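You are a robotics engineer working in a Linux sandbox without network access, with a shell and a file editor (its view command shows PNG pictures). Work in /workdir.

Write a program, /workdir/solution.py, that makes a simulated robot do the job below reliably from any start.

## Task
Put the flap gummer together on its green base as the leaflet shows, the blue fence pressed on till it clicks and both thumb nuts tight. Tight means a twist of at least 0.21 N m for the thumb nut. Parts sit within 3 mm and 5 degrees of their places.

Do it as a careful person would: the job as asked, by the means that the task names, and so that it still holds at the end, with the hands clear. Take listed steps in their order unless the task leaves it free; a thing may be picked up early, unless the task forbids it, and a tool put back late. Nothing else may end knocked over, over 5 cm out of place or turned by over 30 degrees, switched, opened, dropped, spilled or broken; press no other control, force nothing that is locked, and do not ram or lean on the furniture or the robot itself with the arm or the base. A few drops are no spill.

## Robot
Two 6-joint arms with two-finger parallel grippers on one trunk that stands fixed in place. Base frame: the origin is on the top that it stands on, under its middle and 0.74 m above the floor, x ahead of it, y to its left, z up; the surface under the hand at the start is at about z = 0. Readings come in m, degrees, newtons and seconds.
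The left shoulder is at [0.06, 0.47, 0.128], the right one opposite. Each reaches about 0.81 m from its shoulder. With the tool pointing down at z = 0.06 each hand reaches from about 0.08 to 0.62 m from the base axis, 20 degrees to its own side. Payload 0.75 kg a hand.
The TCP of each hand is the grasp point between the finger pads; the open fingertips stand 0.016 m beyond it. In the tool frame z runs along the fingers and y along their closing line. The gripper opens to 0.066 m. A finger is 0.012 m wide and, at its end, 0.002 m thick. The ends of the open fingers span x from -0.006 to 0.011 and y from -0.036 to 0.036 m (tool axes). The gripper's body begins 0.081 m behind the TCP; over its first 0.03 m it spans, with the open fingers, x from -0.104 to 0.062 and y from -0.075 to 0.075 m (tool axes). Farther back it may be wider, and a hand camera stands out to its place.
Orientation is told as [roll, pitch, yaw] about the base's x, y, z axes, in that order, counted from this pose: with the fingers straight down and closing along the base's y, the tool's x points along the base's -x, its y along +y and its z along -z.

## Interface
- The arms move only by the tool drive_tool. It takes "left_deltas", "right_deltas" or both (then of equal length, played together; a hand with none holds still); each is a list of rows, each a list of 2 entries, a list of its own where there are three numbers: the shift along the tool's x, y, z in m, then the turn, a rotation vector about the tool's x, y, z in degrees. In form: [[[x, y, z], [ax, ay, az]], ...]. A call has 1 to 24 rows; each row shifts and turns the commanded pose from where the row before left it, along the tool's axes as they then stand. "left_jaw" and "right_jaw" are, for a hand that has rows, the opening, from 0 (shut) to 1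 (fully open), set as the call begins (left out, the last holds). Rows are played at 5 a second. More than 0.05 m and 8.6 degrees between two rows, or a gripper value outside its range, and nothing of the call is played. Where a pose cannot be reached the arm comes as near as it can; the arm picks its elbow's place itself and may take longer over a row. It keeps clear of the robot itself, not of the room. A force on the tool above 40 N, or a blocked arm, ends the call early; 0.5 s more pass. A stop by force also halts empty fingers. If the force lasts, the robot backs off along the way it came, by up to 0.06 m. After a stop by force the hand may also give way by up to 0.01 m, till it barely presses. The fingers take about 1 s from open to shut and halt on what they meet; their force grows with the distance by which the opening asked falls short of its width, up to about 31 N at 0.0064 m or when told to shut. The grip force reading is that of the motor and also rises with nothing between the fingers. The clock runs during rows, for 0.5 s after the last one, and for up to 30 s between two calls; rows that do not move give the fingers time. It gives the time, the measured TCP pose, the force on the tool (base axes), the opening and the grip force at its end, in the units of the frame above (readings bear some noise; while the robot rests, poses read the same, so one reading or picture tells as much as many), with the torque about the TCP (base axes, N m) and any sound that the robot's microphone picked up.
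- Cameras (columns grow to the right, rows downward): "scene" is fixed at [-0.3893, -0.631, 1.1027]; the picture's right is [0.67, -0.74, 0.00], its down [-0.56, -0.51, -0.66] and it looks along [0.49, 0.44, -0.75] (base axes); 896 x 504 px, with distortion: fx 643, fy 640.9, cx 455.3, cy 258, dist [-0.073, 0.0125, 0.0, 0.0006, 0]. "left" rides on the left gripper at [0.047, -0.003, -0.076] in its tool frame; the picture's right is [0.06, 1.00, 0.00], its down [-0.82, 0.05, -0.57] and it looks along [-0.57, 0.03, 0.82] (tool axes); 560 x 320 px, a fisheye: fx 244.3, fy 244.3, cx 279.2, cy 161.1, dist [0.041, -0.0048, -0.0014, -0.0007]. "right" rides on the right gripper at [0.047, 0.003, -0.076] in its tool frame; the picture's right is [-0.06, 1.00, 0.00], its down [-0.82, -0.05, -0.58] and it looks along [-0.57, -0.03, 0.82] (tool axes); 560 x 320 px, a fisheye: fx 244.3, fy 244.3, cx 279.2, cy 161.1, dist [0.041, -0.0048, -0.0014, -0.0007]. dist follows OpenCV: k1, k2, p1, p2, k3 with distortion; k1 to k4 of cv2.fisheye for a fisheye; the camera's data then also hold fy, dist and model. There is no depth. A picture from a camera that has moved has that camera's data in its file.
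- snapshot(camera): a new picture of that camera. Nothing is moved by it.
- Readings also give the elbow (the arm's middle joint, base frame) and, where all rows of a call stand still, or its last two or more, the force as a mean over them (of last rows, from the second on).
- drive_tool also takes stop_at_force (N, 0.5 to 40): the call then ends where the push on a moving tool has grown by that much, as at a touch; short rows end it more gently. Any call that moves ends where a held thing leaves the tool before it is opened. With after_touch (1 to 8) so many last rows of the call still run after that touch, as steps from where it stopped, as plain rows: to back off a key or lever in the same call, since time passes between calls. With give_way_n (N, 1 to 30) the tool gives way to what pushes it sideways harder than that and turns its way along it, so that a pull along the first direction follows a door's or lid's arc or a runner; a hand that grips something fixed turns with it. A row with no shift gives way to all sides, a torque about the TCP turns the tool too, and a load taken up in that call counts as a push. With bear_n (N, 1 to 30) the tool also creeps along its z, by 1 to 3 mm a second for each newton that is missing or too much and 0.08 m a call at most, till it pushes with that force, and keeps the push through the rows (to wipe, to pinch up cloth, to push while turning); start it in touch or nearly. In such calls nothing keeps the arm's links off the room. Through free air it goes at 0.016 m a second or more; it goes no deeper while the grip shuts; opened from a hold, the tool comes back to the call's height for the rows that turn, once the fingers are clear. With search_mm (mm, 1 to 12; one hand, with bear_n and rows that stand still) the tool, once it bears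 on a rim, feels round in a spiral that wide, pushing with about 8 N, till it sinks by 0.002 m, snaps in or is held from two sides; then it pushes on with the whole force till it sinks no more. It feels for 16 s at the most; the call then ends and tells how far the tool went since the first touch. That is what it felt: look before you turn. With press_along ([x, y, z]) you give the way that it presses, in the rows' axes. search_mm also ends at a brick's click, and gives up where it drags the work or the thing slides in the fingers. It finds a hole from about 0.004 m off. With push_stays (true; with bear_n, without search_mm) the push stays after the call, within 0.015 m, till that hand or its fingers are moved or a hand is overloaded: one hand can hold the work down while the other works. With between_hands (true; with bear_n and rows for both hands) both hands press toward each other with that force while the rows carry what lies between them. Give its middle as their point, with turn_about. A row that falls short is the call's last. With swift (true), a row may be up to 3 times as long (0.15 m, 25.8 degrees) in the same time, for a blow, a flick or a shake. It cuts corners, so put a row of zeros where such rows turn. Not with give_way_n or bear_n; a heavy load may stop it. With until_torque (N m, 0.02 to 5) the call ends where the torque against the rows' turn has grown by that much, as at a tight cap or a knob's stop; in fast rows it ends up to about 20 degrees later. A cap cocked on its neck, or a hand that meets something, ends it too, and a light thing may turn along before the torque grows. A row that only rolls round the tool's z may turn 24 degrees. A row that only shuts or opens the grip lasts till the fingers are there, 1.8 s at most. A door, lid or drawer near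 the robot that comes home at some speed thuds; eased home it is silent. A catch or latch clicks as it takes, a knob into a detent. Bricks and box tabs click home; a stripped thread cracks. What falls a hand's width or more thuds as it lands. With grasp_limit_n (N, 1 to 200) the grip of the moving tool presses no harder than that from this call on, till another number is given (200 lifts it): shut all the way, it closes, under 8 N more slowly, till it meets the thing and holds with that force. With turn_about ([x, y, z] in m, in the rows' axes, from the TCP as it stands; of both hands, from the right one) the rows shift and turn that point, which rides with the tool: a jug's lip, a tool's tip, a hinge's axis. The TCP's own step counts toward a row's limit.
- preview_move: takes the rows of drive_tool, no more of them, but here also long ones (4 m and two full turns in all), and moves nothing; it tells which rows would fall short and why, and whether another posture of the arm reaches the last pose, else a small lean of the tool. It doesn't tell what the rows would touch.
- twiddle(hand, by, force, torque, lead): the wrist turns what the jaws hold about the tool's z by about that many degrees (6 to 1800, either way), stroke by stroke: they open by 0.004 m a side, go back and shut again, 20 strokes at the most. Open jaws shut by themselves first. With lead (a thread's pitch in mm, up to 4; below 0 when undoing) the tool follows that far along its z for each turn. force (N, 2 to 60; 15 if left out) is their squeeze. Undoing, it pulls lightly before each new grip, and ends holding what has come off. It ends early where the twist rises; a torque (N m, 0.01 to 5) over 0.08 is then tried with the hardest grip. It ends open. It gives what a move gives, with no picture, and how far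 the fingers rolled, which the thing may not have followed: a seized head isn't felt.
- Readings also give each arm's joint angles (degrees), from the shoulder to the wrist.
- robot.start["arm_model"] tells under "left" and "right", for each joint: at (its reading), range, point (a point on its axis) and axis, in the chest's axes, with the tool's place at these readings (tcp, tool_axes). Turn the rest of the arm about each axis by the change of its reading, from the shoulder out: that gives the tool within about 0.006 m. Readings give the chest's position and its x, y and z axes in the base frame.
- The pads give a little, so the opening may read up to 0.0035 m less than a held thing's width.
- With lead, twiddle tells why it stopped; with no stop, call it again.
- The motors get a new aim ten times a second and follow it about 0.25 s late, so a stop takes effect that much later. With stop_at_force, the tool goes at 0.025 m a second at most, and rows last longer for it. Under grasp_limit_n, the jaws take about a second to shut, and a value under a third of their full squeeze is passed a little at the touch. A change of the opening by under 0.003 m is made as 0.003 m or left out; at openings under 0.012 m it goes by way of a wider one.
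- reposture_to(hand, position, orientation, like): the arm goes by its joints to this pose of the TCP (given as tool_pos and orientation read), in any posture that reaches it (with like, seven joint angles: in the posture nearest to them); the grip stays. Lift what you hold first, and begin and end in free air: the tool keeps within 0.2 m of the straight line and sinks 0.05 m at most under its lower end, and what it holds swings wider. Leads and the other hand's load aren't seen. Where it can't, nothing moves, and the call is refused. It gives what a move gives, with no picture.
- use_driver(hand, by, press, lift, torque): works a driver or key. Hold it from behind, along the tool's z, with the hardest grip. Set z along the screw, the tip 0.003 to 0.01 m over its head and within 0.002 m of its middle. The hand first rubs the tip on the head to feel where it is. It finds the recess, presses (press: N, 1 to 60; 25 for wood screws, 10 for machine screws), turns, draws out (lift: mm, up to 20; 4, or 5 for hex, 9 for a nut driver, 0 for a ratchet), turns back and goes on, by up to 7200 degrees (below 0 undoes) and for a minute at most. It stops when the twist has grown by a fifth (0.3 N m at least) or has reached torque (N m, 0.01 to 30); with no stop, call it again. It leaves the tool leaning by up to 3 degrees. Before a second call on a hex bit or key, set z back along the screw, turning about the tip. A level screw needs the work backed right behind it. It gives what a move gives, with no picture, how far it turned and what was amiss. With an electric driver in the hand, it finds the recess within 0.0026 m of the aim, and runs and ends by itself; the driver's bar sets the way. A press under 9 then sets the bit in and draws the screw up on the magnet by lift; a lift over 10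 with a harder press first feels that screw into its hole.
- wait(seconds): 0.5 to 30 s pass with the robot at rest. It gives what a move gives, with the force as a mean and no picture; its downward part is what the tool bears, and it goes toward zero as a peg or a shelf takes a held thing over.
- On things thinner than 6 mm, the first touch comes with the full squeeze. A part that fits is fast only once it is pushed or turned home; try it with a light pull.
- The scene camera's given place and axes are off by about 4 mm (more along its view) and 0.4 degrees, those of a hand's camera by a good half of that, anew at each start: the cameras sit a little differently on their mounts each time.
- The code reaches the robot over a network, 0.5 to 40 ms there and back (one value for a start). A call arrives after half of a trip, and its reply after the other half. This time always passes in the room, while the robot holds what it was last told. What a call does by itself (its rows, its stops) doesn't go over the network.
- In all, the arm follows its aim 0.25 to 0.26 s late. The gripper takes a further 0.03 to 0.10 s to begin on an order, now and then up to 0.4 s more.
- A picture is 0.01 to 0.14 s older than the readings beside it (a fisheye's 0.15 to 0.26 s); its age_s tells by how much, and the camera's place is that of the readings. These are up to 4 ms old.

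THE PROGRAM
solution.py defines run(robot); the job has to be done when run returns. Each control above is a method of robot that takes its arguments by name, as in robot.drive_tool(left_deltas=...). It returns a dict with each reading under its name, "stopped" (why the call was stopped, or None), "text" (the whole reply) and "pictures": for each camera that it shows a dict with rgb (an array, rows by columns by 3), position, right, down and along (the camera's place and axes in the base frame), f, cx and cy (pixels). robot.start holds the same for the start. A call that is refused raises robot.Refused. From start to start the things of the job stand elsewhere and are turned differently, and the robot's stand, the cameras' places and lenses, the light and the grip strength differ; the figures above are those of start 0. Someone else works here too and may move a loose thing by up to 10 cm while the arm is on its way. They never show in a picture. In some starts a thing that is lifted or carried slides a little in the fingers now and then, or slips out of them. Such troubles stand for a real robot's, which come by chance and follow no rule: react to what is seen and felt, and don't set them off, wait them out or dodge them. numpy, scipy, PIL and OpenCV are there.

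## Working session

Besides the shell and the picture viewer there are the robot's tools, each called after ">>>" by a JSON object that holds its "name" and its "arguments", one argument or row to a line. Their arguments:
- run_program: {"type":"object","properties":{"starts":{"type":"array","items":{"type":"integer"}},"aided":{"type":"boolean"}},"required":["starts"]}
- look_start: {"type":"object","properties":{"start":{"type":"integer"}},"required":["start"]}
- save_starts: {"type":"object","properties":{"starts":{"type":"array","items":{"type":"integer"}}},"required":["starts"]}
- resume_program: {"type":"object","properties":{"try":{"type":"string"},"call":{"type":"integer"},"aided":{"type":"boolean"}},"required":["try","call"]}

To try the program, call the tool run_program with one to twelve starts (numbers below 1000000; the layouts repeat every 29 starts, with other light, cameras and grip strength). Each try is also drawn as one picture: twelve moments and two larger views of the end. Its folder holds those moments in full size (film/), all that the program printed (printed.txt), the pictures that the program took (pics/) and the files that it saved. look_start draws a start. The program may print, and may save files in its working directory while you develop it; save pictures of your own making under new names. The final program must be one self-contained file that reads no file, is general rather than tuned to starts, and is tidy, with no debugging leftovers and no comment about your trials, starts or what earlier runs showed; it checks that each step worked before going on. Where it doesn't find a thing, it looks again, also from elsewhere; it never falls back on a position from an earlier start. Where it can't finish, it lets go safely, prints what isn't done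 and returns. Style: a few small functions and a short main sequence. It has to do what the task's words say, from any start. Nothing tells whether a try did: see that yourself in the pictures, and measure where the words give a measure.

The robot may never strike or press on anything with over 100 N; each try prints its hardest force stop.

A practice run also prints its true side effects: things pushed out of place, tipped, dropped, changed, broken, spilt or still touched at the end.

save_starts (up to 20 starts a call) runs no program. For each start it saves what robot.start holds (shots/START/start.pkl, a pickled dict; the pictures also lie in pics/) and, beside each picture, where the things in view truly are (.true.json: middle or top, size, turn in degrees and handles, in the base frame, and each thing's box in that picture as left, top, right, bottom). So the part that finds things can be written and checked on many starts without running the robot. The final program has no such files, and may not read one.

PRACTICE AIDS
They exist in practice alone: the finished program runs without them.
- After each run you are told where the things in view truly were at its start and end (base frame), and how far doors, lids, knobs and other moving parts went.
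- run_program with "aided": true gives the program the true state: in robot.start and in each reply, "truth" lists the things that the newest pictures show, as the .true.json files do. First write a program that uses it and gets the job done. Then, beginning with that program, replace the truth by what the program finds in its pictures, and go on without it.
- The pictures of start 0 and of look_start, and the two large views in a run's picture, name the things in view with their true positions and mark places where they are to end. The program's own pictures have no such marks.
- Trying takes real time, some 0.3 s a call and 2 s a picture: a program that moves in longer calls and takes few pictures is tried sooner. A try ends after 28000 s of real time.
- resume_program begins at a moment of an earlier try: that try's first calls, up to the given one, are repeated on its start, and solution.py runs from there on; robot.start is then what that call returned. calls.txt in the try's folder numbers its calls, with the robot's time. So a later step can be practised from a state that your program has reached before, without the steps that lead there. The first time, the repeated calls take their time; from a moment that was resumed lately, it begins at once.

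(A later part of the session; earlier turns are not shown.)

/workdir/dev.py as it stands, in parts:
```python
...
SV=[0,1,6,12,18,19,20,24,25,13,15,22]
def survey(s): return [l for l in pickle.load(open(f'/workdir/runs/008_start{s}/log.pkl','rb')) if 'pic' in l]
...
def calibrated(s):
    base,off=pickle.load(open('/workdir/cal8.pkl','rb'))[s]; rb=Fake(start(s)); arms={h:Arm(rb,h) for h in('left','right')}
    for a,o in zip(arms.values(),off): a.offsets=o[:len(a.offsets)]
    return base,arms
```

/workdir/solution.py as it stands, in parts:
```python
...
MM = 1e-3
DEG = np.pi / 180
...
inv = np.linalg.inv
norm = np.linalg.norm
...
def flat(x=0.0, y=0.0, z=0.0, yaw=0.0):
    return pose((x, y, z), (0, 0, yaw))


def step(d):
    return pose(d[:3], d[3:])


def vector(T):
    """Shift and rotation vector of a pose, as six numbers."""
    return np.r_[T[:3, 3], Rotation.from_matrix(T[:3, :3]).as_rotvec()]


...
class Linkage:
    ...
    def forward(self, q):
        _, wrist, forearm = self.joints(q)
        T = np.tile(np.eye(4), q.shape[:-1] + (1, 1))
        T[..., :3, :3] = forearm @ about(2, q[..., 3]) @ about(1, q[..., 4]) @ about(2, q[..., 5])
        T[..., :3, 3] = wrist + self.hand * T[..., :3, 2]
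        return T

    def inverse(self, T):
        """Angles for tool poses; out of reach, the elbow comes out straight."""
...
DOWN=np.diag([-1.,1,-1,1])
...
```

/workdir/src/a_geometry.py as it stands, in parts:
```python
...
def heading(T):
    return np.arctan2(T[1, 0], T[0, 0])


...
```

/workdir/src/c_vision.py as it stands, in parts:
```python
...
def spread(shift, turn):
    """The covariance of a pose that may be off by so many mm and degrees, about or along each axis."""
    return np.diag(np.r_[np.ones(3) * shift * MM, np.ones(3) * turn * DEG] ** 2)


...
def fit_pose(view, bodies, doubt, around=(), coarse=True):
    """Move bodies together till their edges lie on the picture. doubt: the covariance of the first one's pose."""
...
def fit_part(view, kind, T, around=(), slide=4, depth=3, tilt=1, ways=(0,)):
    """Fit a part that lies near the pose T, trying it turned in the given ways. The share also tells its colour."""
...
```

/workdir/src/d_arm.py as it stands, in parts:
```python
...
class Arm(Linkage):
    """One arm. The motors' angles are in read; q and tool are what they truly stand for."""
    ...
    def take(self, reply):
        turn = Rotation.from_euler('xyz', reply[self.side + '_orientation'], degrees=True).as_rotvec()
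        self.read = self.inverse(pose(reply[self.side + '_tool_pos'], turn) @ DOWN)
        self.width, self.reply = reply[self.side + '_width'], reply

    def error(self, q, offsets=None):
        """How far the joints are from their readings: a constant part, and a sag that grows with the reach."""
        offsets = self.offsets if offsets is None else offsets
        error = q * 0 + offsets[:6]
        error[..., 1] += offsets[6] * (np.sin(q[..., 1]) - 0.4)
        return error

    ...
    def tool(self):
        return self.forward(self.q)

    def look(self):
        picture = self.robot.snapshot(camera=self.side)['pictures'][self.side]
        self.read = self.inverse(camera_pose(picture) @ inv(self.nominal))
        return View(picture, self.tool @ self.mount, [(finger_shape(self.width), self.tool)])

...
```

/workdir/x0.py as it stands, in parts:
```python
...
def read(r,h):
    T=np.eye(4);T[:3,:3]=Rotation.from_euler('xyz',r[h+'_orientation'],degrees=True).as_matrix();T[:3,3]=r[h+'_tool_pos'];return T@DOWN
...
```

```bash
cd /workdir && cat src/c_vision.py
```

```text
# ---------------------------------------------------------------- pictures

class View:
    """A picture, scaled so that the table reads (1, 1, 1), with its camera and what hides parts of it."""

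    def __init__(self, picture, camera, hiding=()):
        self.pose, self.hiding = camera, list(hiding)
        self.focal = np.array([picture['f'], picture['fy']])
        self.centre = np.array([picture['cx'], picture['cy']])
        self.dist, self.fisheye = np.array(picture['dist'], float), picture['model'] == 'fisheye'
        self.rgb = picture['rgb']
        self.size = np.array(self.rgb.shape[1::-1])
        self.image = self.rgb.astype(np.float32) / self.table_colour()
        self.slopes = {}

    def lens(self, square):
        k = self.dist if self.fisheye else np.r_[self.dist[[0, 1, 4]], 0]
        return 1 + square * (k[0] + square * (k[1] + square * (k[2] + square * k[3])))

    def project(self, points):
        """Pixels of points in the room."""
        X = (points - self.pose[:3, 3]) @ self.pose[:3, :3]
        r = np.hypot(X[..., 0], X[..., 1]) + 1e-9
        off_axis = np.minimum(np.arctan2(r, X[..., 2]), 1.5 if self.fisheye else 1.0)
        a = off_axis if self.fisheye else np.tan(off_axis)
        return X[..., :2] * (a * self.lens(a * a) / r)[..., None] * self.focal + self.centre

    def rays(self, pixels):
        m = (pixels - self.centre) / self.focal
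        a = r = norm(m, axis=-1) + 1e-9
        for _ in range(4):
            a = r / self.lens(np.minimum(a * a, 2.2))
        a = a if self.fisheye else np.arctan(a)
        return np.concatenate([m * (np.sin(a) / r)[..., None], np.cos(a)[..., None]], -1) @ self.pose[:3, :3].T

    def ground(self, pixels, z=0.0):
        """Where the rays of these pixels meet the level z."""
        rays, eye = self.rays(pixels), self.pose[:3, 3]
        return eye + rays * ((z - eye[2]) / np.minimum(rays[..., 2], -0.02))[..., None]

    def inside(self, pixels, margin=3):
        within = ((pixels >= margin) & (pixels < self.size - 1 - margin)).all(-1)
        return within & (norm(pixels - self.centre, axis=-1) < 276 - margin) if self.fisheye else within

    def grid(self, gap):
        return np.stack(np.meshgrid(*(np.arange(0, n, gap) for n in self.size)), -1)

    def table_colour(self):
        spots = self.ground(self.grid(4))
        rgb = self.rgb[::4, ::4].astype(np.float32) + 1
        tint = rgb[..., 2] / rgb[..., 0]
        likely = (abs(spots[..., 0] - 0.27) < 0.33) & (abs(spots[..., 1]) < 0.7) & (tint > 0.62) & (tint < 1.0)
        likely &= rgb[..., 1] > 0.62 * np.percentile(rgb[..., 1], 92)
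        return np.median(rgb[likely] if likely.sum() > 50 else rgb.reshape(-1, 3), axis=0)

    @cached_property
    def clear(self):
        """Which pixels show the room, and not the fingers or the lens's rim."""
        pixels = self.grid(4).astype(float) + 1.5
        hidden = self.trace(self.rays(pixels).reshape(-1, 3), self.hiding)[1].reshape(pixels.shape[:2]) >= 0
        hidden = cv2.dilate((hidden | ~self.inside(pixels, 0)).astype(np.uint8), np.ones((3, 3)))
        return cv2.resize(1 - hidden, tuple(self.size), interpolation=cv2.INTER_NEAREST).astype(np.float32)

    def slope(self, blur):
        """Colour gradients along the columns and rows, scaled to the height of a step."""
        if blur not in self.slopes:
            soft = cv2.GaussianBlur(self.image, (0, 0), blur) * np.hypot(blur, 1.3) * 2.5 / 8
            self.slopes[blur] = np.stack([cv2.Sobel(soft, -1, 1, 0), cv2.Sobel(soft, -1, 0, 1)], 2)
        return self.slopes[blur]

    def trace(self, rays, bodies):
        """For each ray: the distance to the nearest body, that body's number, its colour and its normal."""
        depth, which = np.full(len(rays), np.inf), np.full(len(rays), -1)
        colour, normal = np.ones((len(rays), 4)), np.tile(UP, (len(rays), 1))
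        for index, (shape, T) in enumerate(bodies):
            d, face = shape.cast(apply(inv(T), self.pose[:3, 3]), rays @ T[:3, :3])
            hit = d < depth
            depth[hit], which[hit] = d[hit], index
            colour[hit] = np.array([COLOURS[name][:4] for name in shape.colours])[shape.owner[face[hit]]]
            normal[hit] = shape.normals[face[hit]] @ T[:3, :3].T if shape.faceted else UP
        colour[:, :3] *= 0.68 + 0.32 * normal[:, 2:]
        return depth, which, colour, normal


class Edges:
    """Points along the visible edges of some bodies, with the step in colour to expect across each."""

    def __init__(self, view, bodies, around=(), gap=2.5, most=900):
        eye = view.pose[:3, 3]
        ends = np.vstack([apply(T, shape.ends[shape.outline(apply(inv(T), eye))]) for shape, T in bodies])
        tips = view.project(ends)
        length = np.minimum(norm(tips[:, 1] - tips[:, 0], axis=1), 500)
        total = np.r_[0, np.cumsum(length)]
        marks = np.arange(gap / 2, total[-1], max(gap, total[-1] / most / 3))
        i = np.searchsorted(total, marks) - 1
        along = ends[i, 1] - ends[i, 0]
        points = ends[i, 0] + along * ((marks - total[i]) / length[i])[:, None]
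        keep = view.inside(view.project(points))
        points, along = points[keep], along[keep]
        pixels = view.project(points)
        across = unit(view.project(points + 1e-3 * along) - pixels)[:, ::-1] * [1, -1]
        rays = view.rays(pixels + np.array([0, -1, 1])[:, None, None] * across).reshape(-1, 3)
        depth, which, colour, normal = (a.reshape(3, len(points), *a.shape[1:])
                                        for a in view.trace(rays, [*bodies, *around]))
        distance = norm(points - eye, axis=1)
        ours = (which >= 0) & (which < len(bodies))
        keep = (depth[0] > distance - 1.2 * MM) & ours[1:].any(0) & (ours | (depth > distance - 4 * MM)).all(0)
        change = colour[2, :, :3] - colour[1, :, :3]
        keep &= (norm(change, axis=1) > 0.12) | ((normal[1] * normal[2]).sum(1) < 0.7)
        for margin in (-3, 3):
            keep[keep] = view.trace(view.rays(pixels[keep] + margin * across[keep]), view.hiding)[1] < 0
        self.points, self.pixels, self.across = points[keep], pixels[keep], across[keep]
        change = change[keep]
        self.expected = unit(change - 0.7 * change.mean(1, keepdims=True))
        self.height = (change * self.expected).sum(1)
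        self.sure = np.minimum(self.height / 0.18, 1) * colour[1:, keep, 3].min(0)
        shaded = self.points[:, 2] < min(ends[..., 2].min() + 2.5 * MM, 9 * MM)
        self.weight = np.where(shaded, 0.25, 1.0) * (self.sure + 0.2)

    def response(self, steps):
        """How well measured colour steps (edge by sample by 3) fit the expected ones."""
        signed = (steps * self.expected[:, None]).sum(-1)
        return self.sure[:, None] * signed + (1 - self.sure[:, None]) * norm(steps, axis=-1)

    def motion(self, view, frame):
        """Pixel shifts of the points for each of the six small motions of a frame."""
        local = apply(inv(frame), self.points)
        moved = [view.project(apply(frame @ step(d), local)) for d in np.eye(6) * 1e-5]
        return (np.stack(moved, -1) - self.pixels[..., None]) / 1e-5

    def match(self, view, reach):
        """Distance across each edge to the step that fits best, and that step's height."""
        offsets = np.arange(-reach - 0.5, reach + 0.51, 0.5)
        where = (self.pixels[:, None] + offsets[:, None] * self.across[:, None]).astype(np.float32)
        slopes = view.slope(0.8)
        steps = sum(cv2.remap(slopes[:, :, k], where, None, cv2.INTER_CUBIC) * self.across[:, k, None, None]
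                    for k in (0, 1))
        g = np.maximum(self.response(steps), 0)
        before, here, after = g[:, :-2], g[:, 1:-1], g[:, 2:]
        peaks = ((here >= before) & (here > after)) * here
        best = (np.sqrt(peaks) * np.exp(-0.8 * (offsets[1:-1] / reach) ** 2)).argmax(1)
        fine = 0.25 * (before - after) / np.minimum(before - 2 * here + after, -1e-6)
        rows = np.arange(len(best))
        return offsets[1:-1][best] + np.clip(fine[rows, best], -0.3, 0.3), peaks[rows, best]


def spread(shift, turn):
    """The covariance of a pose that may be off by so many mm and degrees, about or along each axis."""
    return np.diag(np.r_[np.ones(3) * shift * MM, np.ones(3) * turn * DEG] ** 2)


class Fit:
    """A fitted pose, with its information matrix and the share and number of edge points that agree."""

    def __init__(self, T, information=np.zeros((6, 6)), share=0.0, count=0):
        self.pose, self.information, self.share, self.count = T, information, share, count


def search_edges(view, edges, frame, doubt):
    """The small motion of a frame that lays the edges best on the picture, by sampling ever more narrowly."""
    random = np.random.default_rng(0)
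    pick = np.sort(random.permutation(len(edges.points))[:260])
    motion, sure = edges.motion(view, frame)[pick], edges.sure[pick, None]
    height, across = edges.height[pick, None], edges.across[pick]
    mean, root = np.zeros(6), np.linalg.cholesky(doubt)
    for count in (1500, 700, 400, 300, 300):
        blur = np.clip(np.median(norm(motion @ root, axis=(1, 2))) / 4, 1, 4).round()
        tries = np.vstack([mean, mean + random.normal(size=(count, 6)) @ root.T])
        at = edges.pixels[pick, :, None] + motion @ tries.T
        u, v = (np.clip(at[:, k] + 0.5, 0, view.size[k] - 1).astype(int) for k in (0, 1))
        steps = np.einsum('ptkc,pk->ptc', view.slope(blur)[v, u], across.astype(np.float32))
        signed = np.einsum('ptc,pc->pt', steps, edges.expected[pick])
        response = sure * signed + (1 - sure) * norm(steps, axis=-1)
        weight = np.sqrt(height + 0.1) * edges.weight[pick, None]
        score = (weight * np.tanh(1.5 * response / (height + 0.15))).sum(0) / weight.sum()
        score -= 0.004 * (tries @ inv(doubt) * tries).sum(1)
        best = tries[np.argsort(-score)[:count // 40]]
        mean = best[:3].mean(0)
        root = np.linalg.cholesky(0.9 * np.cov(best.T) + 0.1 * root @ root.T)
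    return best[0]


def fit_pose(view, bodies, doubt, around=(), coarse=True):
    """Move bodies together till their edges lie on the picture. doubt: the covariance of the first one's pose."""
    first = frame = bodies[0][1]
    for reach in ((None, 3.5, 2.5, 2.0) if coarse else (3.5, 2.5, 2.0)):
        edges = Edges(view, [(shape, frame @ inv(first) @ T) for shape, T in bodies], around)
        if len(edges.points) < 12:
            return Fit(first)
        if reach is None:
            frame = frame @ step(search_edges(view, edges, frame, doubt))
            continue
        offset, height = edges.match(view, reach)
        slope = np.einsum('pk,pkm->pm', edges.across, edges.motion(view, frame))
        weight, change = np.clip((height - 0.02) / 0.14, 0, 1) * edges.weight, np.zeros(6)
        prior, gone = inv(doubt), vector(inv(first) @ frame)
        for _ in range(8):
            robust = weight / (1 + ((offset - slope @ change) / (0.22 * reach)) ** 2)
            information = slope.T @ (slope * robust[:, None])
            change = np.linalg.solve(information + prior, slope.T @ (robust * offset) - prior @ gone)
        frame = frame @ step(change)
        agree = (abs(offset - slope @ change) < 1.0) & (height > 0.025 + 0.2 * edges.height * edges.sure)
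        result = Fit(frame, information, np.average(agree, weights=edges.weight), agree.sum())
    return result



def likeness(image, name):
    """How well each pixel has a colour of the kit, from 0 to 1."""
    *colour, _, hue_range, light_range = COLOURS[name]
    total = image.sum(-1, keepdims=True) + 0.02
    hue = ((image / total - np.float32(colour) / sum(colour)) ** 2).sum(-1) / hue_range ** 2
    light = np.log(total[..., 0] / sum(colour)) ** 2 / light_range ** 2
    return 1 / (1 + (hue + light) ** 2)


def match_probes(probes, yaws, cell):
    """The best sum of probes (map, x, y, weight) about each cell of some maps, and the turn at which it comes."""
    pad = int(max(np.hypot(x, y) for _, x, y, _ in probes) / cell) + 2
    padded = {id(layer): np.pad(layer.astype(np.float32), pad) for layer, *_ in probes}
    h, w = probes[0][0].shape
    best, turn = np.zeros((2, h, w), np.float32)
    for yaw in yaws:
        score = np.zeros_like(best)
        for layer, x, y, weight in probes:
            j, i = (apply(flat(yaw=yaw), np.array([x, y, 0]))[:2] / cell).round().astype(int) + pad
            cv2.scaleAdd(padded[id(layer)][i:i + h, j:j + w], weight, score, score)
        turn[score > best], best = yaw, np.maximum(best, score)
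    return best, turn


def spot(view, kind, middle, reach, most=4):
    """Likely poses, with scores, of a kind that lies within reach of a point: by its colour, outline and holes."""
    length, width, top = kind.face
    cell = 2.5 * MM if kind.holes is not None else width / 12
    steps = np.arange(-reach - length / 2, reach + length / 2, cell)
    cells = np.stack(np.meshgrid(middle[0] + steps, middle[1] + steps, top), -1)[:, :, 0].astype(np.float32)
    pixels = view.project(cells).astype(np.float32)
    seen = cv2.remap(view.clear, pixels, None, cv2.INTER_NEAREST) * (norm(cells - view.pose[:3, 3], axis=-1) < 0.6)
    x, y, w, h = cv2.boundingRect(seen.astype(np.uint8))
    if min(w, h) < 8:
        return []
    cells, pixels, seen = (a[y:y + h, x:x + w] for a in (cells, pixels, seen))
    image = cv2.remap(view.image, pixels, None, cv2.INTER_LINEAR)
    like = (likeness(image, kind.colour) - 0.5) * seen
    face, rim = cv2.blur(like, (int(0.4 * width / cell) * 2 + 1,) * 2), cv2.blur(like, (3, 3))
    along, gap = np.linspace(-1, 1, int(length / width) + 1), 2.2 * cell
    probes = [(face, a * (length - width) / 2, 0, 1 / len(along)) for a in along]
    probes += [(rim, a * length * 0.4, s * (width / 2 + gap), -0.1) for a in (-1, 0, 1) for s in BOTH]
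    probes += [(rim, s * (length / 2 + gap), t * width / 4, -0.1) for s in BOTH for t in BOTH]
    if kind.holes is not None:
        grey = image.mean(-1) + 0.03
        dots = 1 - grey / cv2.morphologyEx(grey, cv2.MORPH_CLOSE, cv2.getStructuringElement(cv2.MORPH_ELLIPSE, (7, 7)))
        dots = np.minimum(cv2.GaussianBlur(dots * seen, (0, 0), 1.0), 0.4)
        probes += [(dots, s * kind.holes * MM, 0, 0.6) for s in BOTH]
    yaws = np.linspace(-0.1, 0.1, 5) if kind is BASE else np.arange(0, np.pi, 3.5 * cell / length)
    best, turn = match_probes(probes, yaws, cell)
    peaks = (best >= cv2.dilate(best, np.ones((9, 9)))) & (best > 0.3) & (norm(cells[..., :2] - middle[:2], axis=-1) < reach)
    found = sorted(zip(best[peaks], turn[peaks], cells[peaks]), key=lambda peak: -peak[0])[:most]
    return [(score, flat(*at[:2], kind.rise, yaw)) for score, yaw, at in found]


def colour_match(view, shape, T, around):
    """How well the picture has the shape's colours where the shape would show: the worst of its main colours."""
    corners = view.project(apply(T, shape.ends[:, 0]))
    pixels = np.stack(np.meshgrid(*np.linspace(corners.min(0), corners.max(0), 40).T), -1).reshape(-1, 2)
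    pixels = pixels[view.inside(pixels)]
    _, which, colour, _ = view.trace(view.rays(pixels), [(shape, T), *around, *view.hiding])
    u, v = pixels.round().astype(int).T
    scores = []
    for name in set(shape.colours) - {'steel', 'hole'}:
        shown = (which == 0) & (norm(unit(colour[:, :3]) - unit(np.array(COLOURS[name][:3])), axis=1) < 1e-3)
        if shown.sum() > 5:
            scores.append(likeness(view.image[v[shown], u[shown]], name).mean())
    return min(scores, default=0.0)


def fit_part(view, kind, T, around=(), slide=4, depth=3, tilt=1, ways=(0,)):
    """Fit a part that lies near the pose T, trying it turned in the given ways. The share also tells its colour."""
    fits = []
    for way in ways:
        start = T @ flat(yaw=way)
        doubt = spread([slide, slide, 1], [min(tilt, 2), tilt, 3.5])
        ray = unit(apply(inv(start), view.pose[:3, 3]))
        doubt[:3, :3] += np.outer(ray, ray) * (depth * MM / ray[2]) ** 2
        fit = fit_pose(view, [(kind.shape, start)], doubt, around)
        fit.colour = colour_match(view, kind.shape, fit.pose, around)
        fits.append(fit)
    return max(fits, key=lambda fit: fit.share * fit.count ** 0.5 * (fit.colour + 0.2))
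```

```bash
cd /workdir && cat src/d_arm.py dev.py x0.py x1.py mont.py
```

```text
# ---------------------------------------------------------------- arms

def about(axis, angles):
    """Rotation matrices about the y (1) or z (2) axis."""
    R = np.zeros(np.shape(angles) + (3, 3))
    i, j = (axis + 1) % 3, (axis + 2) % 3
    R[..., axis, axis] = 1
    R[..., i, i] = R[..., j, j] = np.cos(angles)
    R[..., j, i] = np.sin(angles)
    R[..., i, j] = -R[..., j, i]
    return R


class Linkage:
    """An arm's geometry. Its six angles: swivel, upper arm from upright, elbow, forearm roll, wrist, hand roll."""

    def __init__(self, start, side):
        model = start['arm_model'][side]
        chain = np.array([model['point'][1], model['point'][3], model['point'][5], model['tcp']])
        self.shoulder = chain[0] + start['chest position']
        self.upper, self.fore, self.hand = norm(np.diff(chain, axis=0), axis=1)

    def joints(self, q):
        """Elbow, wrist and the forearm's axes."""
        swivel = about(2, q[..., 0])
        forearm = swivel @ about(1, q[..., 1] + q[..., 2])
        elbow = self.shoulder + self.upper * (swivel @ about(1, q[..., 1]))[..., 2]
        return elbow, elbow + self.fore * forearm[..., 2], forearm

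    def forward(self, q):
        _, wrist, forearm = self.joints(q)
        T = np.tile(np.eye(4), q.shape[:-1] + (1, 1))
        T[..., :3, :3] = forearm @ about(2, q[..., 3]) @ about(1, q[..., 4]) @ about(2, q[..., 5])
        T[..., :3, 3] = wrist + self.hand * T[..., :3, 2]
        return T

    def inverse(self, T):
        """Angles for tool poses; out of reach, the elbow comes out straight."""
        x, y, z = np.moveaxis(T[..., :3, 3] - self.hand * T[..., :3, 2] - self.shoulder, -1, 0)
        a, b = self.upper, self.fore
        elbow = np.arccos(np.clip((x * x + y * y + z * z - a * a - b * b) / (2 * a * b), -1, 1))
        upper = np.arctan2(np.hypot(x, y), z) - np.arctan2(b * np.sin(elbow), a + b * np.cos(elbow))
        swivel = np.arctan2(y, x)
        M = (about(2, swivel) @ about(1, upper + elbow)).swapaxes(-1, -2) @ T[..., :3, :3]
        return np.stack([swivel, upper, elbow, np.arctan2(M[..., 1, 2], M[..., 0, 2]),
                         np.arccos(np.clip(M[..., 2, 2], -1, 1)), np.arctan2(M[..., 2, 1], -M[..., 2, 0])], -1)


def camera_pose(picture):
    u, _, v = np.linalg.svd(np.array([picture['right'], picture['down'], picture['along']]).T)
    T = pose(picture['position'])
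    T[:3, :3] = u @ v
    return T


class Arm(Linkage):
    """One arm. The motors' angles are in read; q and tool are what they truly stand for."""

    def __init__(self, robot, side):
        super().__init__(robot.start, side)
        self.robot, self.side = robot, side
        self.offsets, self.slack, self.sightings = np.zeros(7), np.zeros(6), []
        self.take(robot.start)
        picture = robot.start['pictures'][side]
        self.nominal = self.mount = inv(self.tool) @ camera_pose(picture)
        view = View(picture, self.mount)
        fingers = fit_pose(view, [(finger_shape(self.width), np.eye(4))], spread(3, 0.12))
        self.mount = inv(fingers.pose) @ self.mount

    def take(self, reply):
        turn = Rotation.from_euler('xyz', reply[self.side + '_orientation'], degrees=True).as_rotvec()
        self.read = self.inverse(pose(reply[self.side + '_tool_pos'], turn) @ DOWN)
        self.width, self.reply = reply[self.side + '_width'], reply

    def error(self, q, offsets=None):
        """How far the joints are from their readings: a constant part, and a sag that grows with the reach."""
        offsets = self.offsets if offsets is None else offsets
        error = q * 0 + offsets[:6]
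        error[..., 1] += offsets[6] * (np.sin(q[..., 1]) - 0.4)
        return error

    @property
    def q(self):
        return self.read + self.error(self.read)

    @property
    def tool(self):
        return self.forward(self.q)

    def look(self):
        picture = self.robot.snapshot(camera=self.side)['pictures'][self.side]
        self.read = self.inverse(camera_pose(picture) @ inv(self.nominal))
        return View(picture, self.tool @ self.mount, [(finger_shape(self.width), self.tool)])

    def note(self, view, fit):
        """Keep a sighting of the base, in place of any from much the same posture."""
        slopes = vector(inv(fit.pose) @ self.forward(self.q + np.eye(6) * 1e-4) @ inv(self.tool) @ fit.pose).T / 1e-4
        noise = inv(fit.information + np.eye(6) * 100) + slopes @ slopes.T * (0.2 * DEG) ** 2 + np.eye(6) * 1e-7
        self.sightings = [s for s in self.sightings if abs(s[0] - self.read).max() > 0.1]
        self.sightings.append((self.read, inv(self.tool) @ fit.pose, inv(np.linalg.cholesky(noise))))

    def misses(self, offsets, base):
        """How badly offsets and a pose of the base explain the sightings, in standard deviations."""
        prior = offsets / np.array([1.5, 1.5, 1.5, 2.5, 2.5, 2.5, 1]) / DEG
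        if not self.sightings:
            return prior
        read, seen, weight = map(np.array, zip(*self.sightings))
        misses = np.einsum('nij,nj->ni', weight, vector(inv(self.forward(read + self.error(read, offsets)) @ seen) @ base))
        return np.r_[prior, (misses / (1 + (misses ** 2).sum(1, keepdims=True) / 30) ** 0.25).ravel()]


def calibrate(arms, base):
    """Fit both arms' joint offsets and the base's place to all sightings of the base; gives that place."""
    def misses(x):
        return np.concatenate([arm.misses(own, flat(x[0], x[1], 0, x[2])) for arm, own in zip(arms, x[3:].reshape(2, -1))])

    x = least_squares(misses, np.r_[base[:2, 3], heading(base), arms[0].offsets, arms[1].offsets], x_scale=0.01, max_nfev=10).x
    arms[0].offsets, arms[1].offsets = x[3:].reshape(2, -1)
    return flat(x[0], x[1], 0, x[2])
"""development helpers"""
import sys,pickle,cv2,numpy as np,glob,json,time
sys.path.insert(0,'/workdir')
from mont import mont
np.set_printoptions(precision=3,suppress=True,linewidth=170)
G={}
for f in sorted(glob.glob('/workdir/src/[a-y]_*.py')):
    exec(compile(open(f).read(),f,'exec'),G)
globals().update({k:v for k,v in G.items() if not k.startswith('__')})
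def draw(v,items,k=3,crop=None,around=(),im=None,rot=True):
    im=cv2.resize((200*v.image[...,::-1].clip(0,1.35)**.7).astype(np.uint8),None,fx=k,fy=k,interpolation=cv2.INTER_CUBIC)
    uv=Edges(v,items,around,gap=2,most=3000).pixels if items else []
    for p in (np.array(uv)+.5)*k-.5: cv2.circle(im,tuple((p*16).round().astype(int)),12 if k>1.5 else 6,(0,0,255),-1,cv2.LINE_AA,4)
    if crop is not None and len(uv):
        lo=(np.maximum(uv.min(0)-crop,0)*k).astype(int); hi=((uv.max(0)+crop)*k).astype(int); im=im[lo[1]:hi[1],lo[0]:hi[0]]
    return cv2.rotate(im,cv2.ROTATE_180) if rot else im
def tool(r,h):
    T=np.eye(4);T[:3,:3]=Rotation.from_euler('xyz',r[h+'_orientation'],degrees=True).as_matrix();T[:3,3]=r[h+'_tool_pos'];return T@DOWN
def campose(p):
    u,_,v=np.linalg.svd(np.array([p['right'],p['down'],p['along']]).T); T=np.eye(4); T[:3,:3]=u@v; T[:3,3]=p['position']; return T
SV=[0,1,6,12,18,19,20,24,25,13,15,22]
def survey(s): return [l for l in pickle.load(open(f'/workdir/runs/008_start{s}/log.pkl','rb')) if 'pic' in l]
def start(s): return pickle.load(open(f'/workdir/shots/{s%29}/start.pkl','rb'))
class Fake:
    def __init__(s,st): s.start=st
    def snapshot(s,camera): return {'pictures':{camera:s.pic}}
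def replay(arm,l):
    arm.take(l['r']); arm.robot.pic=l['pic']; return arm.look()
KN={k.name:k for k in KINDS}
def true_pose(t):
    k=KN[t['name']]; yaw=t['yaw']*DEG+(np.pi/2 if t['size'][0]<t['size'][1] else 0)
    c=np.array(t['centre']); T=flat(*c,yaw)
    return T@pose(-(k.shape.low+k.shape.high)/2)
def truths(L):
    out={}
    for l in L:
        for t in l['truth'] or []: out[(t['name'],round(t['centre'][0],2),round(t['centre'][1],2))]=t
    return list(out.values())
def calibrated(s):
    base,off=pickle.load(open('/workdir/cal8.pkl','rb'))[s]; rb=Fake(start(s)); arms={h:Arm(rb,h) for h in('left','right')}
    for a,o in zip(arms.values(),off): a.offsets=o[:len(a.offsets)]
    return base,arms
import pickle
LOG=[]
DOWN=np.diag([-1.,1,-1,1])
def read(r,h):
    T=np.eye(4);T[:3,:3]=Rotation.from_euler('xyz',r[h+'_orientation'],degrees=True).as_matrix();T[:3,3]=r[h+'_tool_pos'];return T@DOWN
class A:
    def __init__(s,robot,h):
        s.robot,s.h,s.k,s.r=robot,h,Linkage(robot.start,h),robot.start
        s.c=s.q
    @property
    def q(s): return s.k.inverse(read(s.r,s.h))
    def to(s,c,n=None,hold=0,tag='',**kw):
        if n is None:
            for n in range(1,200):
                P=s.k.forward(np.linspace(s.c,c,n+1)); V=np.array([vector(inv(a)@b) for a,b in zip(P,P[1:])])
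                if norm(V[:,:3],axis=1).max()<.04 and norm(V[:,3:],axis=1).max()<8*DEG: break
        P=s.k.forward(np.linspace(s.c,c,n+1)); V=[vector(inv(a)@b) for a,b in zip(P,P[1:])]+[np.zeros(6)]*hold
        rows=[[v[:3].tolist(),(v[3:]/DEG).tolist()] for v in V]
        for i in range(0,len(rows),24): s.r=s.robot.drive_tool(**{s.h+'_deltas':rows[i:i+24]},**kw)
        s.c=np.array(c)
        LOG.append(dict(tag=tag,h=s.h,c=s.c,q=s.q,r={k:v for k,v in s.r.items() if k!='pictures'}))
        if s.r['stopped']: print(s.r['stopped'])
    def go(s,x,y,z,yaw=0,lean=0,**kw):
        s.to(s.k.inverse(flat(x,y,z,yaw*DEG)@pose(turn=(0,-lean*DEG,0))@DOWN),**kw)
    def snap(s,tag):
        r=s.robot.snapshot(camera=s.h)
        LOG.append(dict(tag=tag,h=s.h,pic=r['pictures'][s.h],r={k:v for k,v in s.r.items() if k!='pictures'},truth=r.get('truth')))

VIEWS={'left': [(0.3, -15, -135), (0.36, -15, -90), (0.36, -15, -45), (0.36, -15, 0), (0.3, -15, 45), (0.3, -15, 135), (0.36, -45, 90), (0.36, -60, 45), (0.3, -45, 0),(0.3, -45, -45),(.42,-60,0)],
 'right': [(0.42, -30, 45),(0.42, -30, 0),(0.3, -30, -45), (0.3, -45, -135), (0.36, -45, -90), (0.3, -45, 0), (0.42, -45, 135), (0.42, -45, 170), (.42,-60,0)]}
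def run(robot):
    L,R=A(robot,'left'),A(robot,'right')
    R.go(.34,-.45,.26,0); L.go(.34,.4,.26,-15)
    for a,sg in((L,1),(R,-1)):
        for rad,ph,d in VIEWS[a.h]:
            p=a.k.shoulder[:2]+rad*np.array([np.cos(sg*ph*DEG),np.sin(sg*ph*DEG)])
            a.go(*p,.23,sg*ph-d,hold=1); a.snap('survey')
        if a is L: L.go(.34,.4,.26,-15)
    pickle.dump(LOG,open('log.pkl','wb'))
import sys,cv2,numpy as np
def mont(files,out,cols=2,scale=1.0,rot=False):
    ims=[cv2.imread(f) if isinstance(f,str) else f for f in files]
    if rot: ims=[cv2.rotate(i,cv2.ROTATE_180) for i in ims]
    ims=[cv2.resize(i,None,fx=scale,fy=scale,interpolation=cv2.INTER_CUBIC) for i in ims]
    for i,f in zip(ims,files):
        if isinstance(f,str): cv2.putText(i,f.split('/')[-1][:-4],(4,14),0,.45,(0,0,255),1)
    H=max(i.shape[0] for i in ims);W=max(i.shape[1] for i in ims)
    ims=[np.pad(i,((0,H-i.shape[0]),(0,W-i.shape[1]),(0,0))) for i in ims]
    while len(ims)%cols: ims.append(np.zeros_like(ims[0]))
    cv2.imwrite(out,np.vstack([np.hstack(ims[i:i+cols]) for i in range(0,len(ims),cols)]))
if __name__=='__main__':
    mont(sys.argv[5:],sys.argv[1],int(sys.argv[2]),float(sys.argv[3]),sys.argv[4]=='r')
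```

View /workdir/start0/pics/000_scene.png

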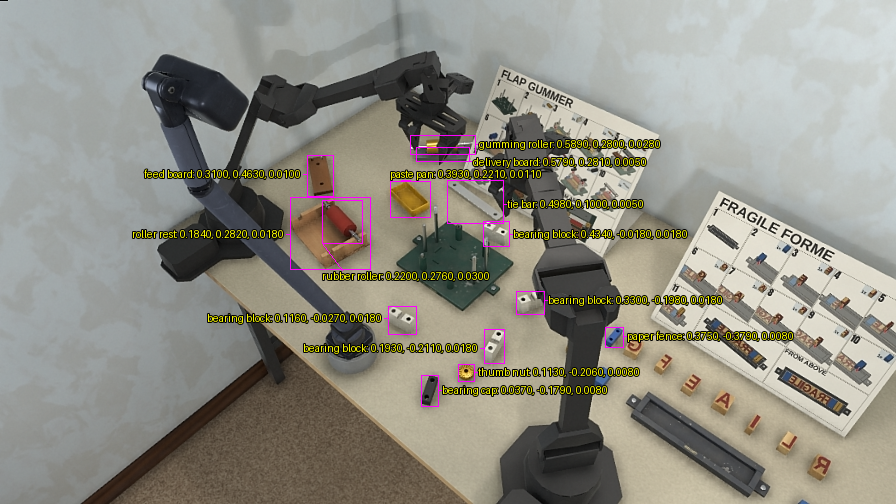

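```bash
cd /workdir && ls v | head -100; ls runs; cat runs/008_start0/printed.txt | head -50; python3 -c "
from dev import *
for s in SV:
    b,arms=calibrated(s); print(s,b[:2,3],heading(b)/DEG,[(a.offsets/DEG).round(1) for a in arms.values()])
"
```

```text
a.png
b.png
m0.png
m12.png
m18.png
m24.png
m6.png
002_start1
004_start2
005_start0
006_start27
007_start0
007_start27
008_start0
008_start1
008_start12
008_start13
008_start15
008_start18
008_start19
008_start20
008_start22
008_start24
008_start25
008_start6
0 [ 0.309 -0.001] 0.12637122410710167 [array([-0.6,  0.1,  0.3,  1.8,  0.7, -3. ,  0.3]), array([ 1.2,  0.2, -0.1, -2.9,  0.3,  2.3,  0.1])]
1 [0.268 0.098] 0.10673327186171927 [array([-0. ,  0. ,  0.1, -0.4, -2.2,  0.6,  0.3]), array([ 0.6,  0.4, -0.5, -3. , -0.8,  1.5, -0.3])]
6 [0.314 0.053] 0.053506497347014736 [array([-0.2, -0.6,  1. ,  1.4, -1.1,  1. ,  0.7]), array([-1.2, -0.1, -0.2,  3.5, -0.5,  1.4,  0.2])]
12 [ 0.265 -0.002] -0.43842020737932735 [array([-0.5, -0.6,  0.8,  0.4, -2.5,  3.1,  0.4]), array([-1.1, -0.3,  0.4,  1.2, -0.1, -1.9,  0.2])]
18 [ 0.252 -0.003] 0.16985351908728882 [array([ 1.1, -0.4,  0.6, -2.9,  2.5,  2.1,  0.2]), array([ 0.1, -0.4,  0.8, -1.1,  2.1,  3. ,  0.4])]
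19 [0.319 0.052] 0.007144405433284102 [array([ 0.7, -1.6,  2.2, -1.7, -3.8,  4.1,  0.6]), array([-1. , -0.5,  0.4,  3. , -2.3,  2.9,  0.6])]
20 [ 0.268 -0.005] -0.5107721561411517 [array([-0.7,  0.3,  0.1,  0.1, -3.2, -2.4,  0.3]), array([ 0. ,  0.1,  0.2, -2.4, -0.3,  3.4, -0.1])]
24 [0.319 0.053] -0.9222681644526205 [array([-0.7, -0.6,  1.1,  2.2, -3.9,  1.9,  0.6]), array([-1.7,  0.1, -0.4,  3.5,  0.1,  2.7,  0.2])]
25 [0.306 0.052] 0.12353783234936035 [array([ 0.3, -0.2,  0.8,  0.1,  1.7,  0.9,  0.6]), array([-0.4,  0. , -0.1,  1.3,  1.7, -1.3,  0.5])]
13 [0.318 0.053] 0.3211096417791895 [array([ 0.3, -0.8,  1.4,  0.4, -2.6, -1.4,  0.4]), array([-0.6,  0.3, -0.5,  1.9, -1.7,  3.1,  0.5])]
15 [0.309 0.101] 0.5712586991500742 [array([ 1.4, -0.6,  0.8, -2.1,  1. ,  1.3,  0.2]), array([-0. , -0.3,  0.3,  1. , -1. , -1.1,  0.5])]
22 [0.311 0.146] 0.4268125762078381 [array([ 1.7, -0.3,  0.2, -3.8,  0.8,  1.4, -0.3]), array([ 0.4, -0.4,  0.8, -2.3, -0.6,  0.5,  0.3])]
```

```bash
cd /workdir && df -h . | tail -1; du -sh runs; ls runs/008_start0 runs/008_start0/pics | head -30; cat runs/008_start0/calls.txt | cut -c1-200 | head -12; python3 -c "
from dev import *
L=survey(0); l=L[0]; print(l['pic'].keys()); print(l['r']['text']); print(l['truth'])
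import glob
f=sorted(glob.glob('runs/008_start0/pics/*left.png'))
print(f[:3]); print([abs(cv2.imread(x)[...,::-1].astype(int)-l['pic']['rgb']).max() for x in f[:3]])
print(open(f[0][:-3]+'json').read())
"
```

```text
/dev/vda        252G  1.9G   80G   3% /
395M	runs
runs/008_start0:
calls.txt
film
film.png
log.pkl
pics
printed.txt
solution.py

runs/008_start0/pics:
000_left.json
000_left.png
000_right.json
000_right.png
000_scene.json
000_scene.png
005_left.json
005_left.png
007_left.json
007_left.png
009_left.json
009_left.png
012_left.json
012_left.png
014_left.json
014_left.png
017_left.json
017_left.png
019_left.json
019_left.png
1 2.4 s drive_tool
2 4.7 s drive_tool
3 8.8 s drive_tool
4 8.8 s snapshot
5 10.8 s drive_tool
6 10.8 s snapshot
7 12.7 s drive_tool
8 12.8 s snapshot
9 14.7 s drive_tool
10 14.7 s snapshot
11 16.6 s drive_tool
12 16.7 s snapshot
dict_keys(['position', 'right', 'down', 'along', 'f', 'cx', 'cy', 'fy', 'dist', 'model', 'age_s', 'rgb'])
t: 8.8
left_tool_pos: [0.349, 0.3939, 0.2316]
left_orientation: [0.1, 1.1, 119.7]
left_contact_force: [1.1, 0.5, 2.6]
left_wrist_torque: [-0.03, 0.09, -0.05]
left_width: 0.0659
left_grasp_force: 0.2
left_joint angles: [14.2, -11.9, 0.0, 102.4, 0.9, 88.8, 133.8]
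left_elbow: [0.057, 0.471, 0.4341]
right_tool_pos: [0.3402, -0.4487, 0.2576]
right_orientation: [0.7, 0.5, 0.0]
right_contact_force: [2.7, 0.1, 1.6]
right_wrist_torque: [-0.01, 0.11, -0.06]
right_width: 0.0659
right_grasp_force: 0.0
right_joint angles: [3.8, -14.3, 0.0, 99.7, 0.8, 95.1, 3.8]
right_elbow: [0.0429, -0.4709, 0.433]
left joints allow a turn about the tool's z of: [310.0, -40.0]
chest position: [0.0, -0.0, 0.1279]
chest axes: [[1.0, 0.0, 0.0], [0.0, 1.0, 0.0], [0.0, 0.0, 1.0]]
[{'name': 'paste pan', 'centre': [0.393, 0.221, 0.011], 'size': [0.1, 0.052, 0.022], 'yaw': -101.0, 'tilt': 0, 'foot_top_z': [0.0, 0.022]}, {'name': 'bearing block', 'centre': [0.193, -0.211, 0.018], 'size': [0.018, 0.056, 0.036], 'yaw': -76.0, 'tilt': 0, 'foot_top_z': [0.0, 0.037]}, {'name': 'bearing block', 'centre': [0.434, -0.018, 0.018], 'size': [0.018, 0.056, 0.036], 'yaw': -172.0, 'tilt': 0, 'foot_top_z': [0.0, 0.037]}, {'name': 'bearing block', 'centre': [0.116, -0.027, 0.018], 'size': [0.018, 0.056, 0.036], 'yaw': -172.0, 'tilt': 0, 'foot_top_z': [0.0, 0.037]}, {'name': 'bearing block', 'centre': [0.33, -0.198, 0.018], 'size': [0.018, 0.056, 0.036], 'yaw': 66.0, 'tilt': 0, 'foot_top_z': [0.0, 0.037]}, {'name': 'gumming roller', 'centre': [0.589, 0.28, 0.028], 'size': [0.183, 0.042, 0.042], 'yaw': -42.0, 'tilt': 0, 'foot_top_z': [0.007, 0.049]}, {'name': 'rubber roller', 'centre': [0.22, 0.276, 0.03], 'size': [0.166, 0.036, 0.036], 'yaw': -100.0, 'tilt': 8, 'foot_top_z': [0.01, 0.05]}, {'name': 'feed board', 'centre': [0.31, 0.463, 0.01], 'size': [0.14, 0.048, 0.02], 'yaw': -124.0, 'tilt': 0, 'foot_top_z': [0.0, 0.02]}, {'name': 'delivery board', 'centre': [0.579, 0.281, 0.005], 'size': [0.14, 0.048, 0.01], 'yaw': -50.0, 'tilt': 0, 'foot_top_z': [0.0, 0.01]}, {'name': 'bearing cap',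 'centre': [0.427, -0.218, 0.008], 'size': [0.018, 0.056, 0.016], 'yaw': 86.0, 'tilt': 0, 'foot_top_z': [0.0, 0.016]}, {'name': 'bearing cap', 'centre': [0.037, -0.179, 0.008], 'size': [0.018, 0.056, 0.016], 'yaw': -64.0, 'tilt': 0, 'foot_top_z': [0.0, 0.016]}, {'name': 'tie bar', 'centre': [0.498, 0.1, 0.005], 'size': [0.176, 0.024, 0.01], 'yaw': -96.0, 'tilt': 0, 'foot_top_z': [0.0, 0.01]}, {'name': 'paper fence', 'centre': [0.375, -0.379, 0.008], 'size': [0.014, 0.044, 0.016], 'yaw': -90.0, 'tilt': 0, 'foot_top_z': [0.0, 0.016]}, {'name': 'thumb nut', 'centre': [0.113, -0.206, 0.008], 'size': [0.031, 0.031, 0.015], 'yaw': 162.0, 'tilt': 0, 'foot_top_z': [0.0, 0.015]}, {'name': 'thumb nut', 'centre': [0.294, -0.335, 0.008], 'size': [0.031, 0.031, 0.015], 'yaw': -180.0, 'tilt': 0, 'foot_top_z': [0.0, 0.015]}, {'name': 'letter g block', 'centre': [0.377, -0.425, 0.012], 'size': [0.027, 0.036, 0.023], 'yaw': -83.0, 'tilt': 0, 'foot_top_z': [0.0, 0.023]}]
['runs/008_start0/pics/000_left.png', 'runs/008_start0/pics/005_left.png', 'runs/008_start0/pics/007_left.png']
[np.int64(150), np.int64(0), np.int64(94)]
{"position": [0.2952, 0.089, 0.3418], "right": [-0.0522, 0.9984, 0.0191], "down": [0.8244, 0.0324, 0.5651], "along": [0.5635, 0.0453, -0.8248], "f": 244.3, "cx": 279.2, "cy": 161.1, "fy": 244.3, "dist": [0.041, -0.0048, -0.0014, -0.0007], "model": "fisheye", "age_s": 0.221}
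```

```bash
cd /workdir && cat > spy.py <<'EOF'

# ---- development only: logs every call
import pickle as _pickle, time as _time, traceback as _tb
class Spy:
    def __init__(s, robot):
        s.robot, s.start, s.Refused, s.log = robot, robot.start, robot.Refused, []
    def __getattr__(s, name):
        def call(**kw):
            try:
                r = getattr(s.robot, name)(**kw)
            except s.Refused as e:
                s.log.append((name, kw, 'refused: %s' % e)); print('REFUSED', name, e); raise
            s.log.append((name, kw, r))
            return r
        return call
_run = run
def run(robot):
    global SPY
    SPY = Spy(robot)
    try:
        _run(SPY)
    except Exception:
        print(_tb.format_exc())
    finally:
        print('cpu', round(_time.process_time()), 'calls', len(SPY.log))
        _pickle.dump((robot.start, SPY.log), open('log.pkl', 'wb'))
EOF
cat > x2.py <<'EOF'

SLACK = np.array([0.27, 0.55, 0.45, 0.25, 0.25, 0.25]) * DEG
def between(a, b, count):
    d = vector(inv(a) @ b)
    return np.array([a @ step(d * k) for k in np.linspace(0, 1, count + 1)])
def play(self, path, hold=0, jaw=None, **options):
    poses = self.forward(np.array([self.command, *path]))
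    steps = np.vstack([vector(inv(poses[:-1]) @ poses[1:]) if len(path) else np.zeros((0,6)), np.zeros((hold, 6))])
    rows = [[s[:3].tolist(), (s[3:] / DEG).tolist()] for s in steps]
    if jaw is not None:
        options[self.side + '_jaw'] = float(jaw / 0.066)
    for i in range(0, len(rows), 24):
        self.take(self.robot.drive_tool(**{self.side + '_deltas': rows[i:i + 24]}, **options))
    if len(path): self.command = path[-1]
    if self.reply['stopped']: print('stopped', self.reply['stopped'])
def swing(self, T, **options):
    q = self.inverse(T); goal = q - self.error(q)
    for n in range(1, 200):
        path = np.linspace(self.command, goal, n + 1); P = self.forward(path); V = vector(inv(P[:-1]) @ P[1:])
        if norm(V[:, :3], axis=1).max() < .04 and norm(V[:, 3:], axis=1).max() < 8 * DEG: break
    self.play(path[1:], **options)
def glide(self, T, row=8 * MM, **options):
    d = vector(inv(self.tool) @ T)
    n = int(max(norm(d[:3]) / row, norm(d[3:]) * 0.15 / row)) + 1
    q = self.inverse(between(self.tool, T, n))
    way, lag = np.sign(q[-1] - q[0]), self.command - self.read
    lead = np.where(abs(q[-1] - q[0]) > 0.08 * DEG, way * np.maximum(way * lag, 0.7 * SLACK), lag)
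    self.play(q[1:] - self.error(q[1:]) + lead, **options)
    m = self.tool[:3, 3] - T[:3, 3]
    print('   glide', n, 'miss', (m / MM).round(1), (vector(inv(T) @ self.tool)[3:] / DEG).round(2), 'lag', ((self.command - self.read) / DEG).round(2), 'F', self.reply[self.side + '_contact_force'])
def raw(self, rows, **options):
    r = self.robot.drive_tool(**{self.side + '_deltas': rows}, **options); self.take(r)
    print('RAW', options, '\n     ', ' | '.join(l for l in r['text'].split('\n') if not l.startswith(('chest', 'left_' if self.side == 'right' else 'right_')) and 'elbow' not in l and 'joint' not in l))
Arm.play, Arm.swing, Arm.glide, Arm.raw = play, swing, glide, raw
np.set_printoptions(suppress=True, linewidth=200)
def show(name, T): 
    v = vector(T); print(name, (v[:3] / MM).round(1), (v[3:] / DEG).round(2))
def up(T, h): return flat(z=h) @ T
ZERO = [[0, 0, 0], [0, 0, 0]]
EOF
cat > x3.py <<'EOF'

def run(robot):
    L, R = Arm(robot, 'left'), Arm(robot, 'right')
    L.command, R.command = L.read, R.read
    L.offsets = np.array([-0.6, 0.1, 0.3, 1.8, 0.7, -3., 0.3]) * DEG; R.offsets = np.array([1.2, 0.2, -0.1, -2.9, 0.3, 2.3, 0.1]) * DEG
    base = flat(.309, -.001)
    L.swing(flat(.34, .4, .26) @ DOWN)
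    a = R
    placed = []
    for part, seat, G in ((flat(.33, -.198, 0, 156 * DEG - np.pi), flat(0, -.072, .012), flat(.014, 0, .0365 + .016 - .010) @ DOWN),
                          (flat(.193, -.211, 0, 14 * DEG), flat(0, .072, .012), flat(.010, 0, .0365 + .016 - .014) @ DOWN)):
        a.swing(up(part @ G, .16), jaw=.04)
        a.swing(up(part @ G, .07), hold=1)
        for h in (.035, .015):
            f = fit_part(a.look(), BLOCK, part); show('part %.2f' % f.share, inv(part) @ f.pose); part = f.pose
            a.glide(up(part @ G, h), hold=1)
        f = fit_part(a.look(), BLOCK, part); show('part %.2f' % f.share, inv(part) @ f.pose); part = f.pose
        a.glide(part @ G, row=4 * MM)
        a.play([], hold=5, jaw=0); print('width', a.width, a.reply[a.side + '_grasp_force'])
        held = inv(a.tool) @ part
        a.glide(up(a.tool, .05), row=.015, hold=1)
        v = a.look(); f = fit_pose(v, [(BLOCK.shape, a.tool @ held)], spread(2, 2)); show('held %.2f' % f.share, G @ inv(a.tool) @ f.pose); held = inv(a.tool) @ f.pose
        a.swing(up(a.tool, .11))
        top = .127 - seat[2, 3]
        a.swing(up(base @ seat @ inv(held), top + .04), hold=1)
        for h in (.025, .012, .005, .003):
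            v = a.look()
            f = fit_pose(v, [(BLOCK.shape, a.tool @ held)], spread(1, 1), coarse=False); show('held %.2f' % f.share, G @ inv(a.tool) @ f.pose); held = inv(a.tool) @ f.pose
            f = fit_pose(v, [(BASE.shape, base)], spread(4, 1), [(BLOCK.shape, a.tool @ held)], coarse=h > .02); show('base %.2f' % f.share, inv(base) @ f.pose); base = f.pose
            show('  part in seat', inv(base @ seat) @ a.tool @ held)
            a.glide(up(base @ seat @ inv(held), top + h), row=4 * MM, hold=1)
        v = a.look(); show('  part in seat', inv(base @ seat) @ a.tool @ held)
        a.raw([ZERO] * 8, bear_n=6, search_mm=4)
        show('  part in seat', inv(base @ seat) @ a.tool @ held)
        print(robot.preview_move(**{a.side + '_deltas': [ZERO]}))
        a.play([], hold=1); v = a.look()
        f = fit_pose(v, [(BLOCK.shape, a.tool @ held)], spread(1, 1), coarse=False); show('held %.2f' % f.share, G @ inv(a.tool) @ f.pose); held = inv(a.tool) @ f.pose
        for k in range(2):
            a.raw([ZERO] * 24, bear_n=6)
            show('  part in seat', inv(base @ seat) @ a.tool @ held)
        v = a.look()
        a.raw([ZERO] * 4, right_jaw=.5)
        a.command = a.read
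        a.glide(up(a.tool, .03), hold=1)
        a.glide(up(a.tool, .11), row=.02, hold=1); v = a.look()
EOF
cat src/*.py x2.py x3.py spy.py > solution.py
```

```text
(no output)
```

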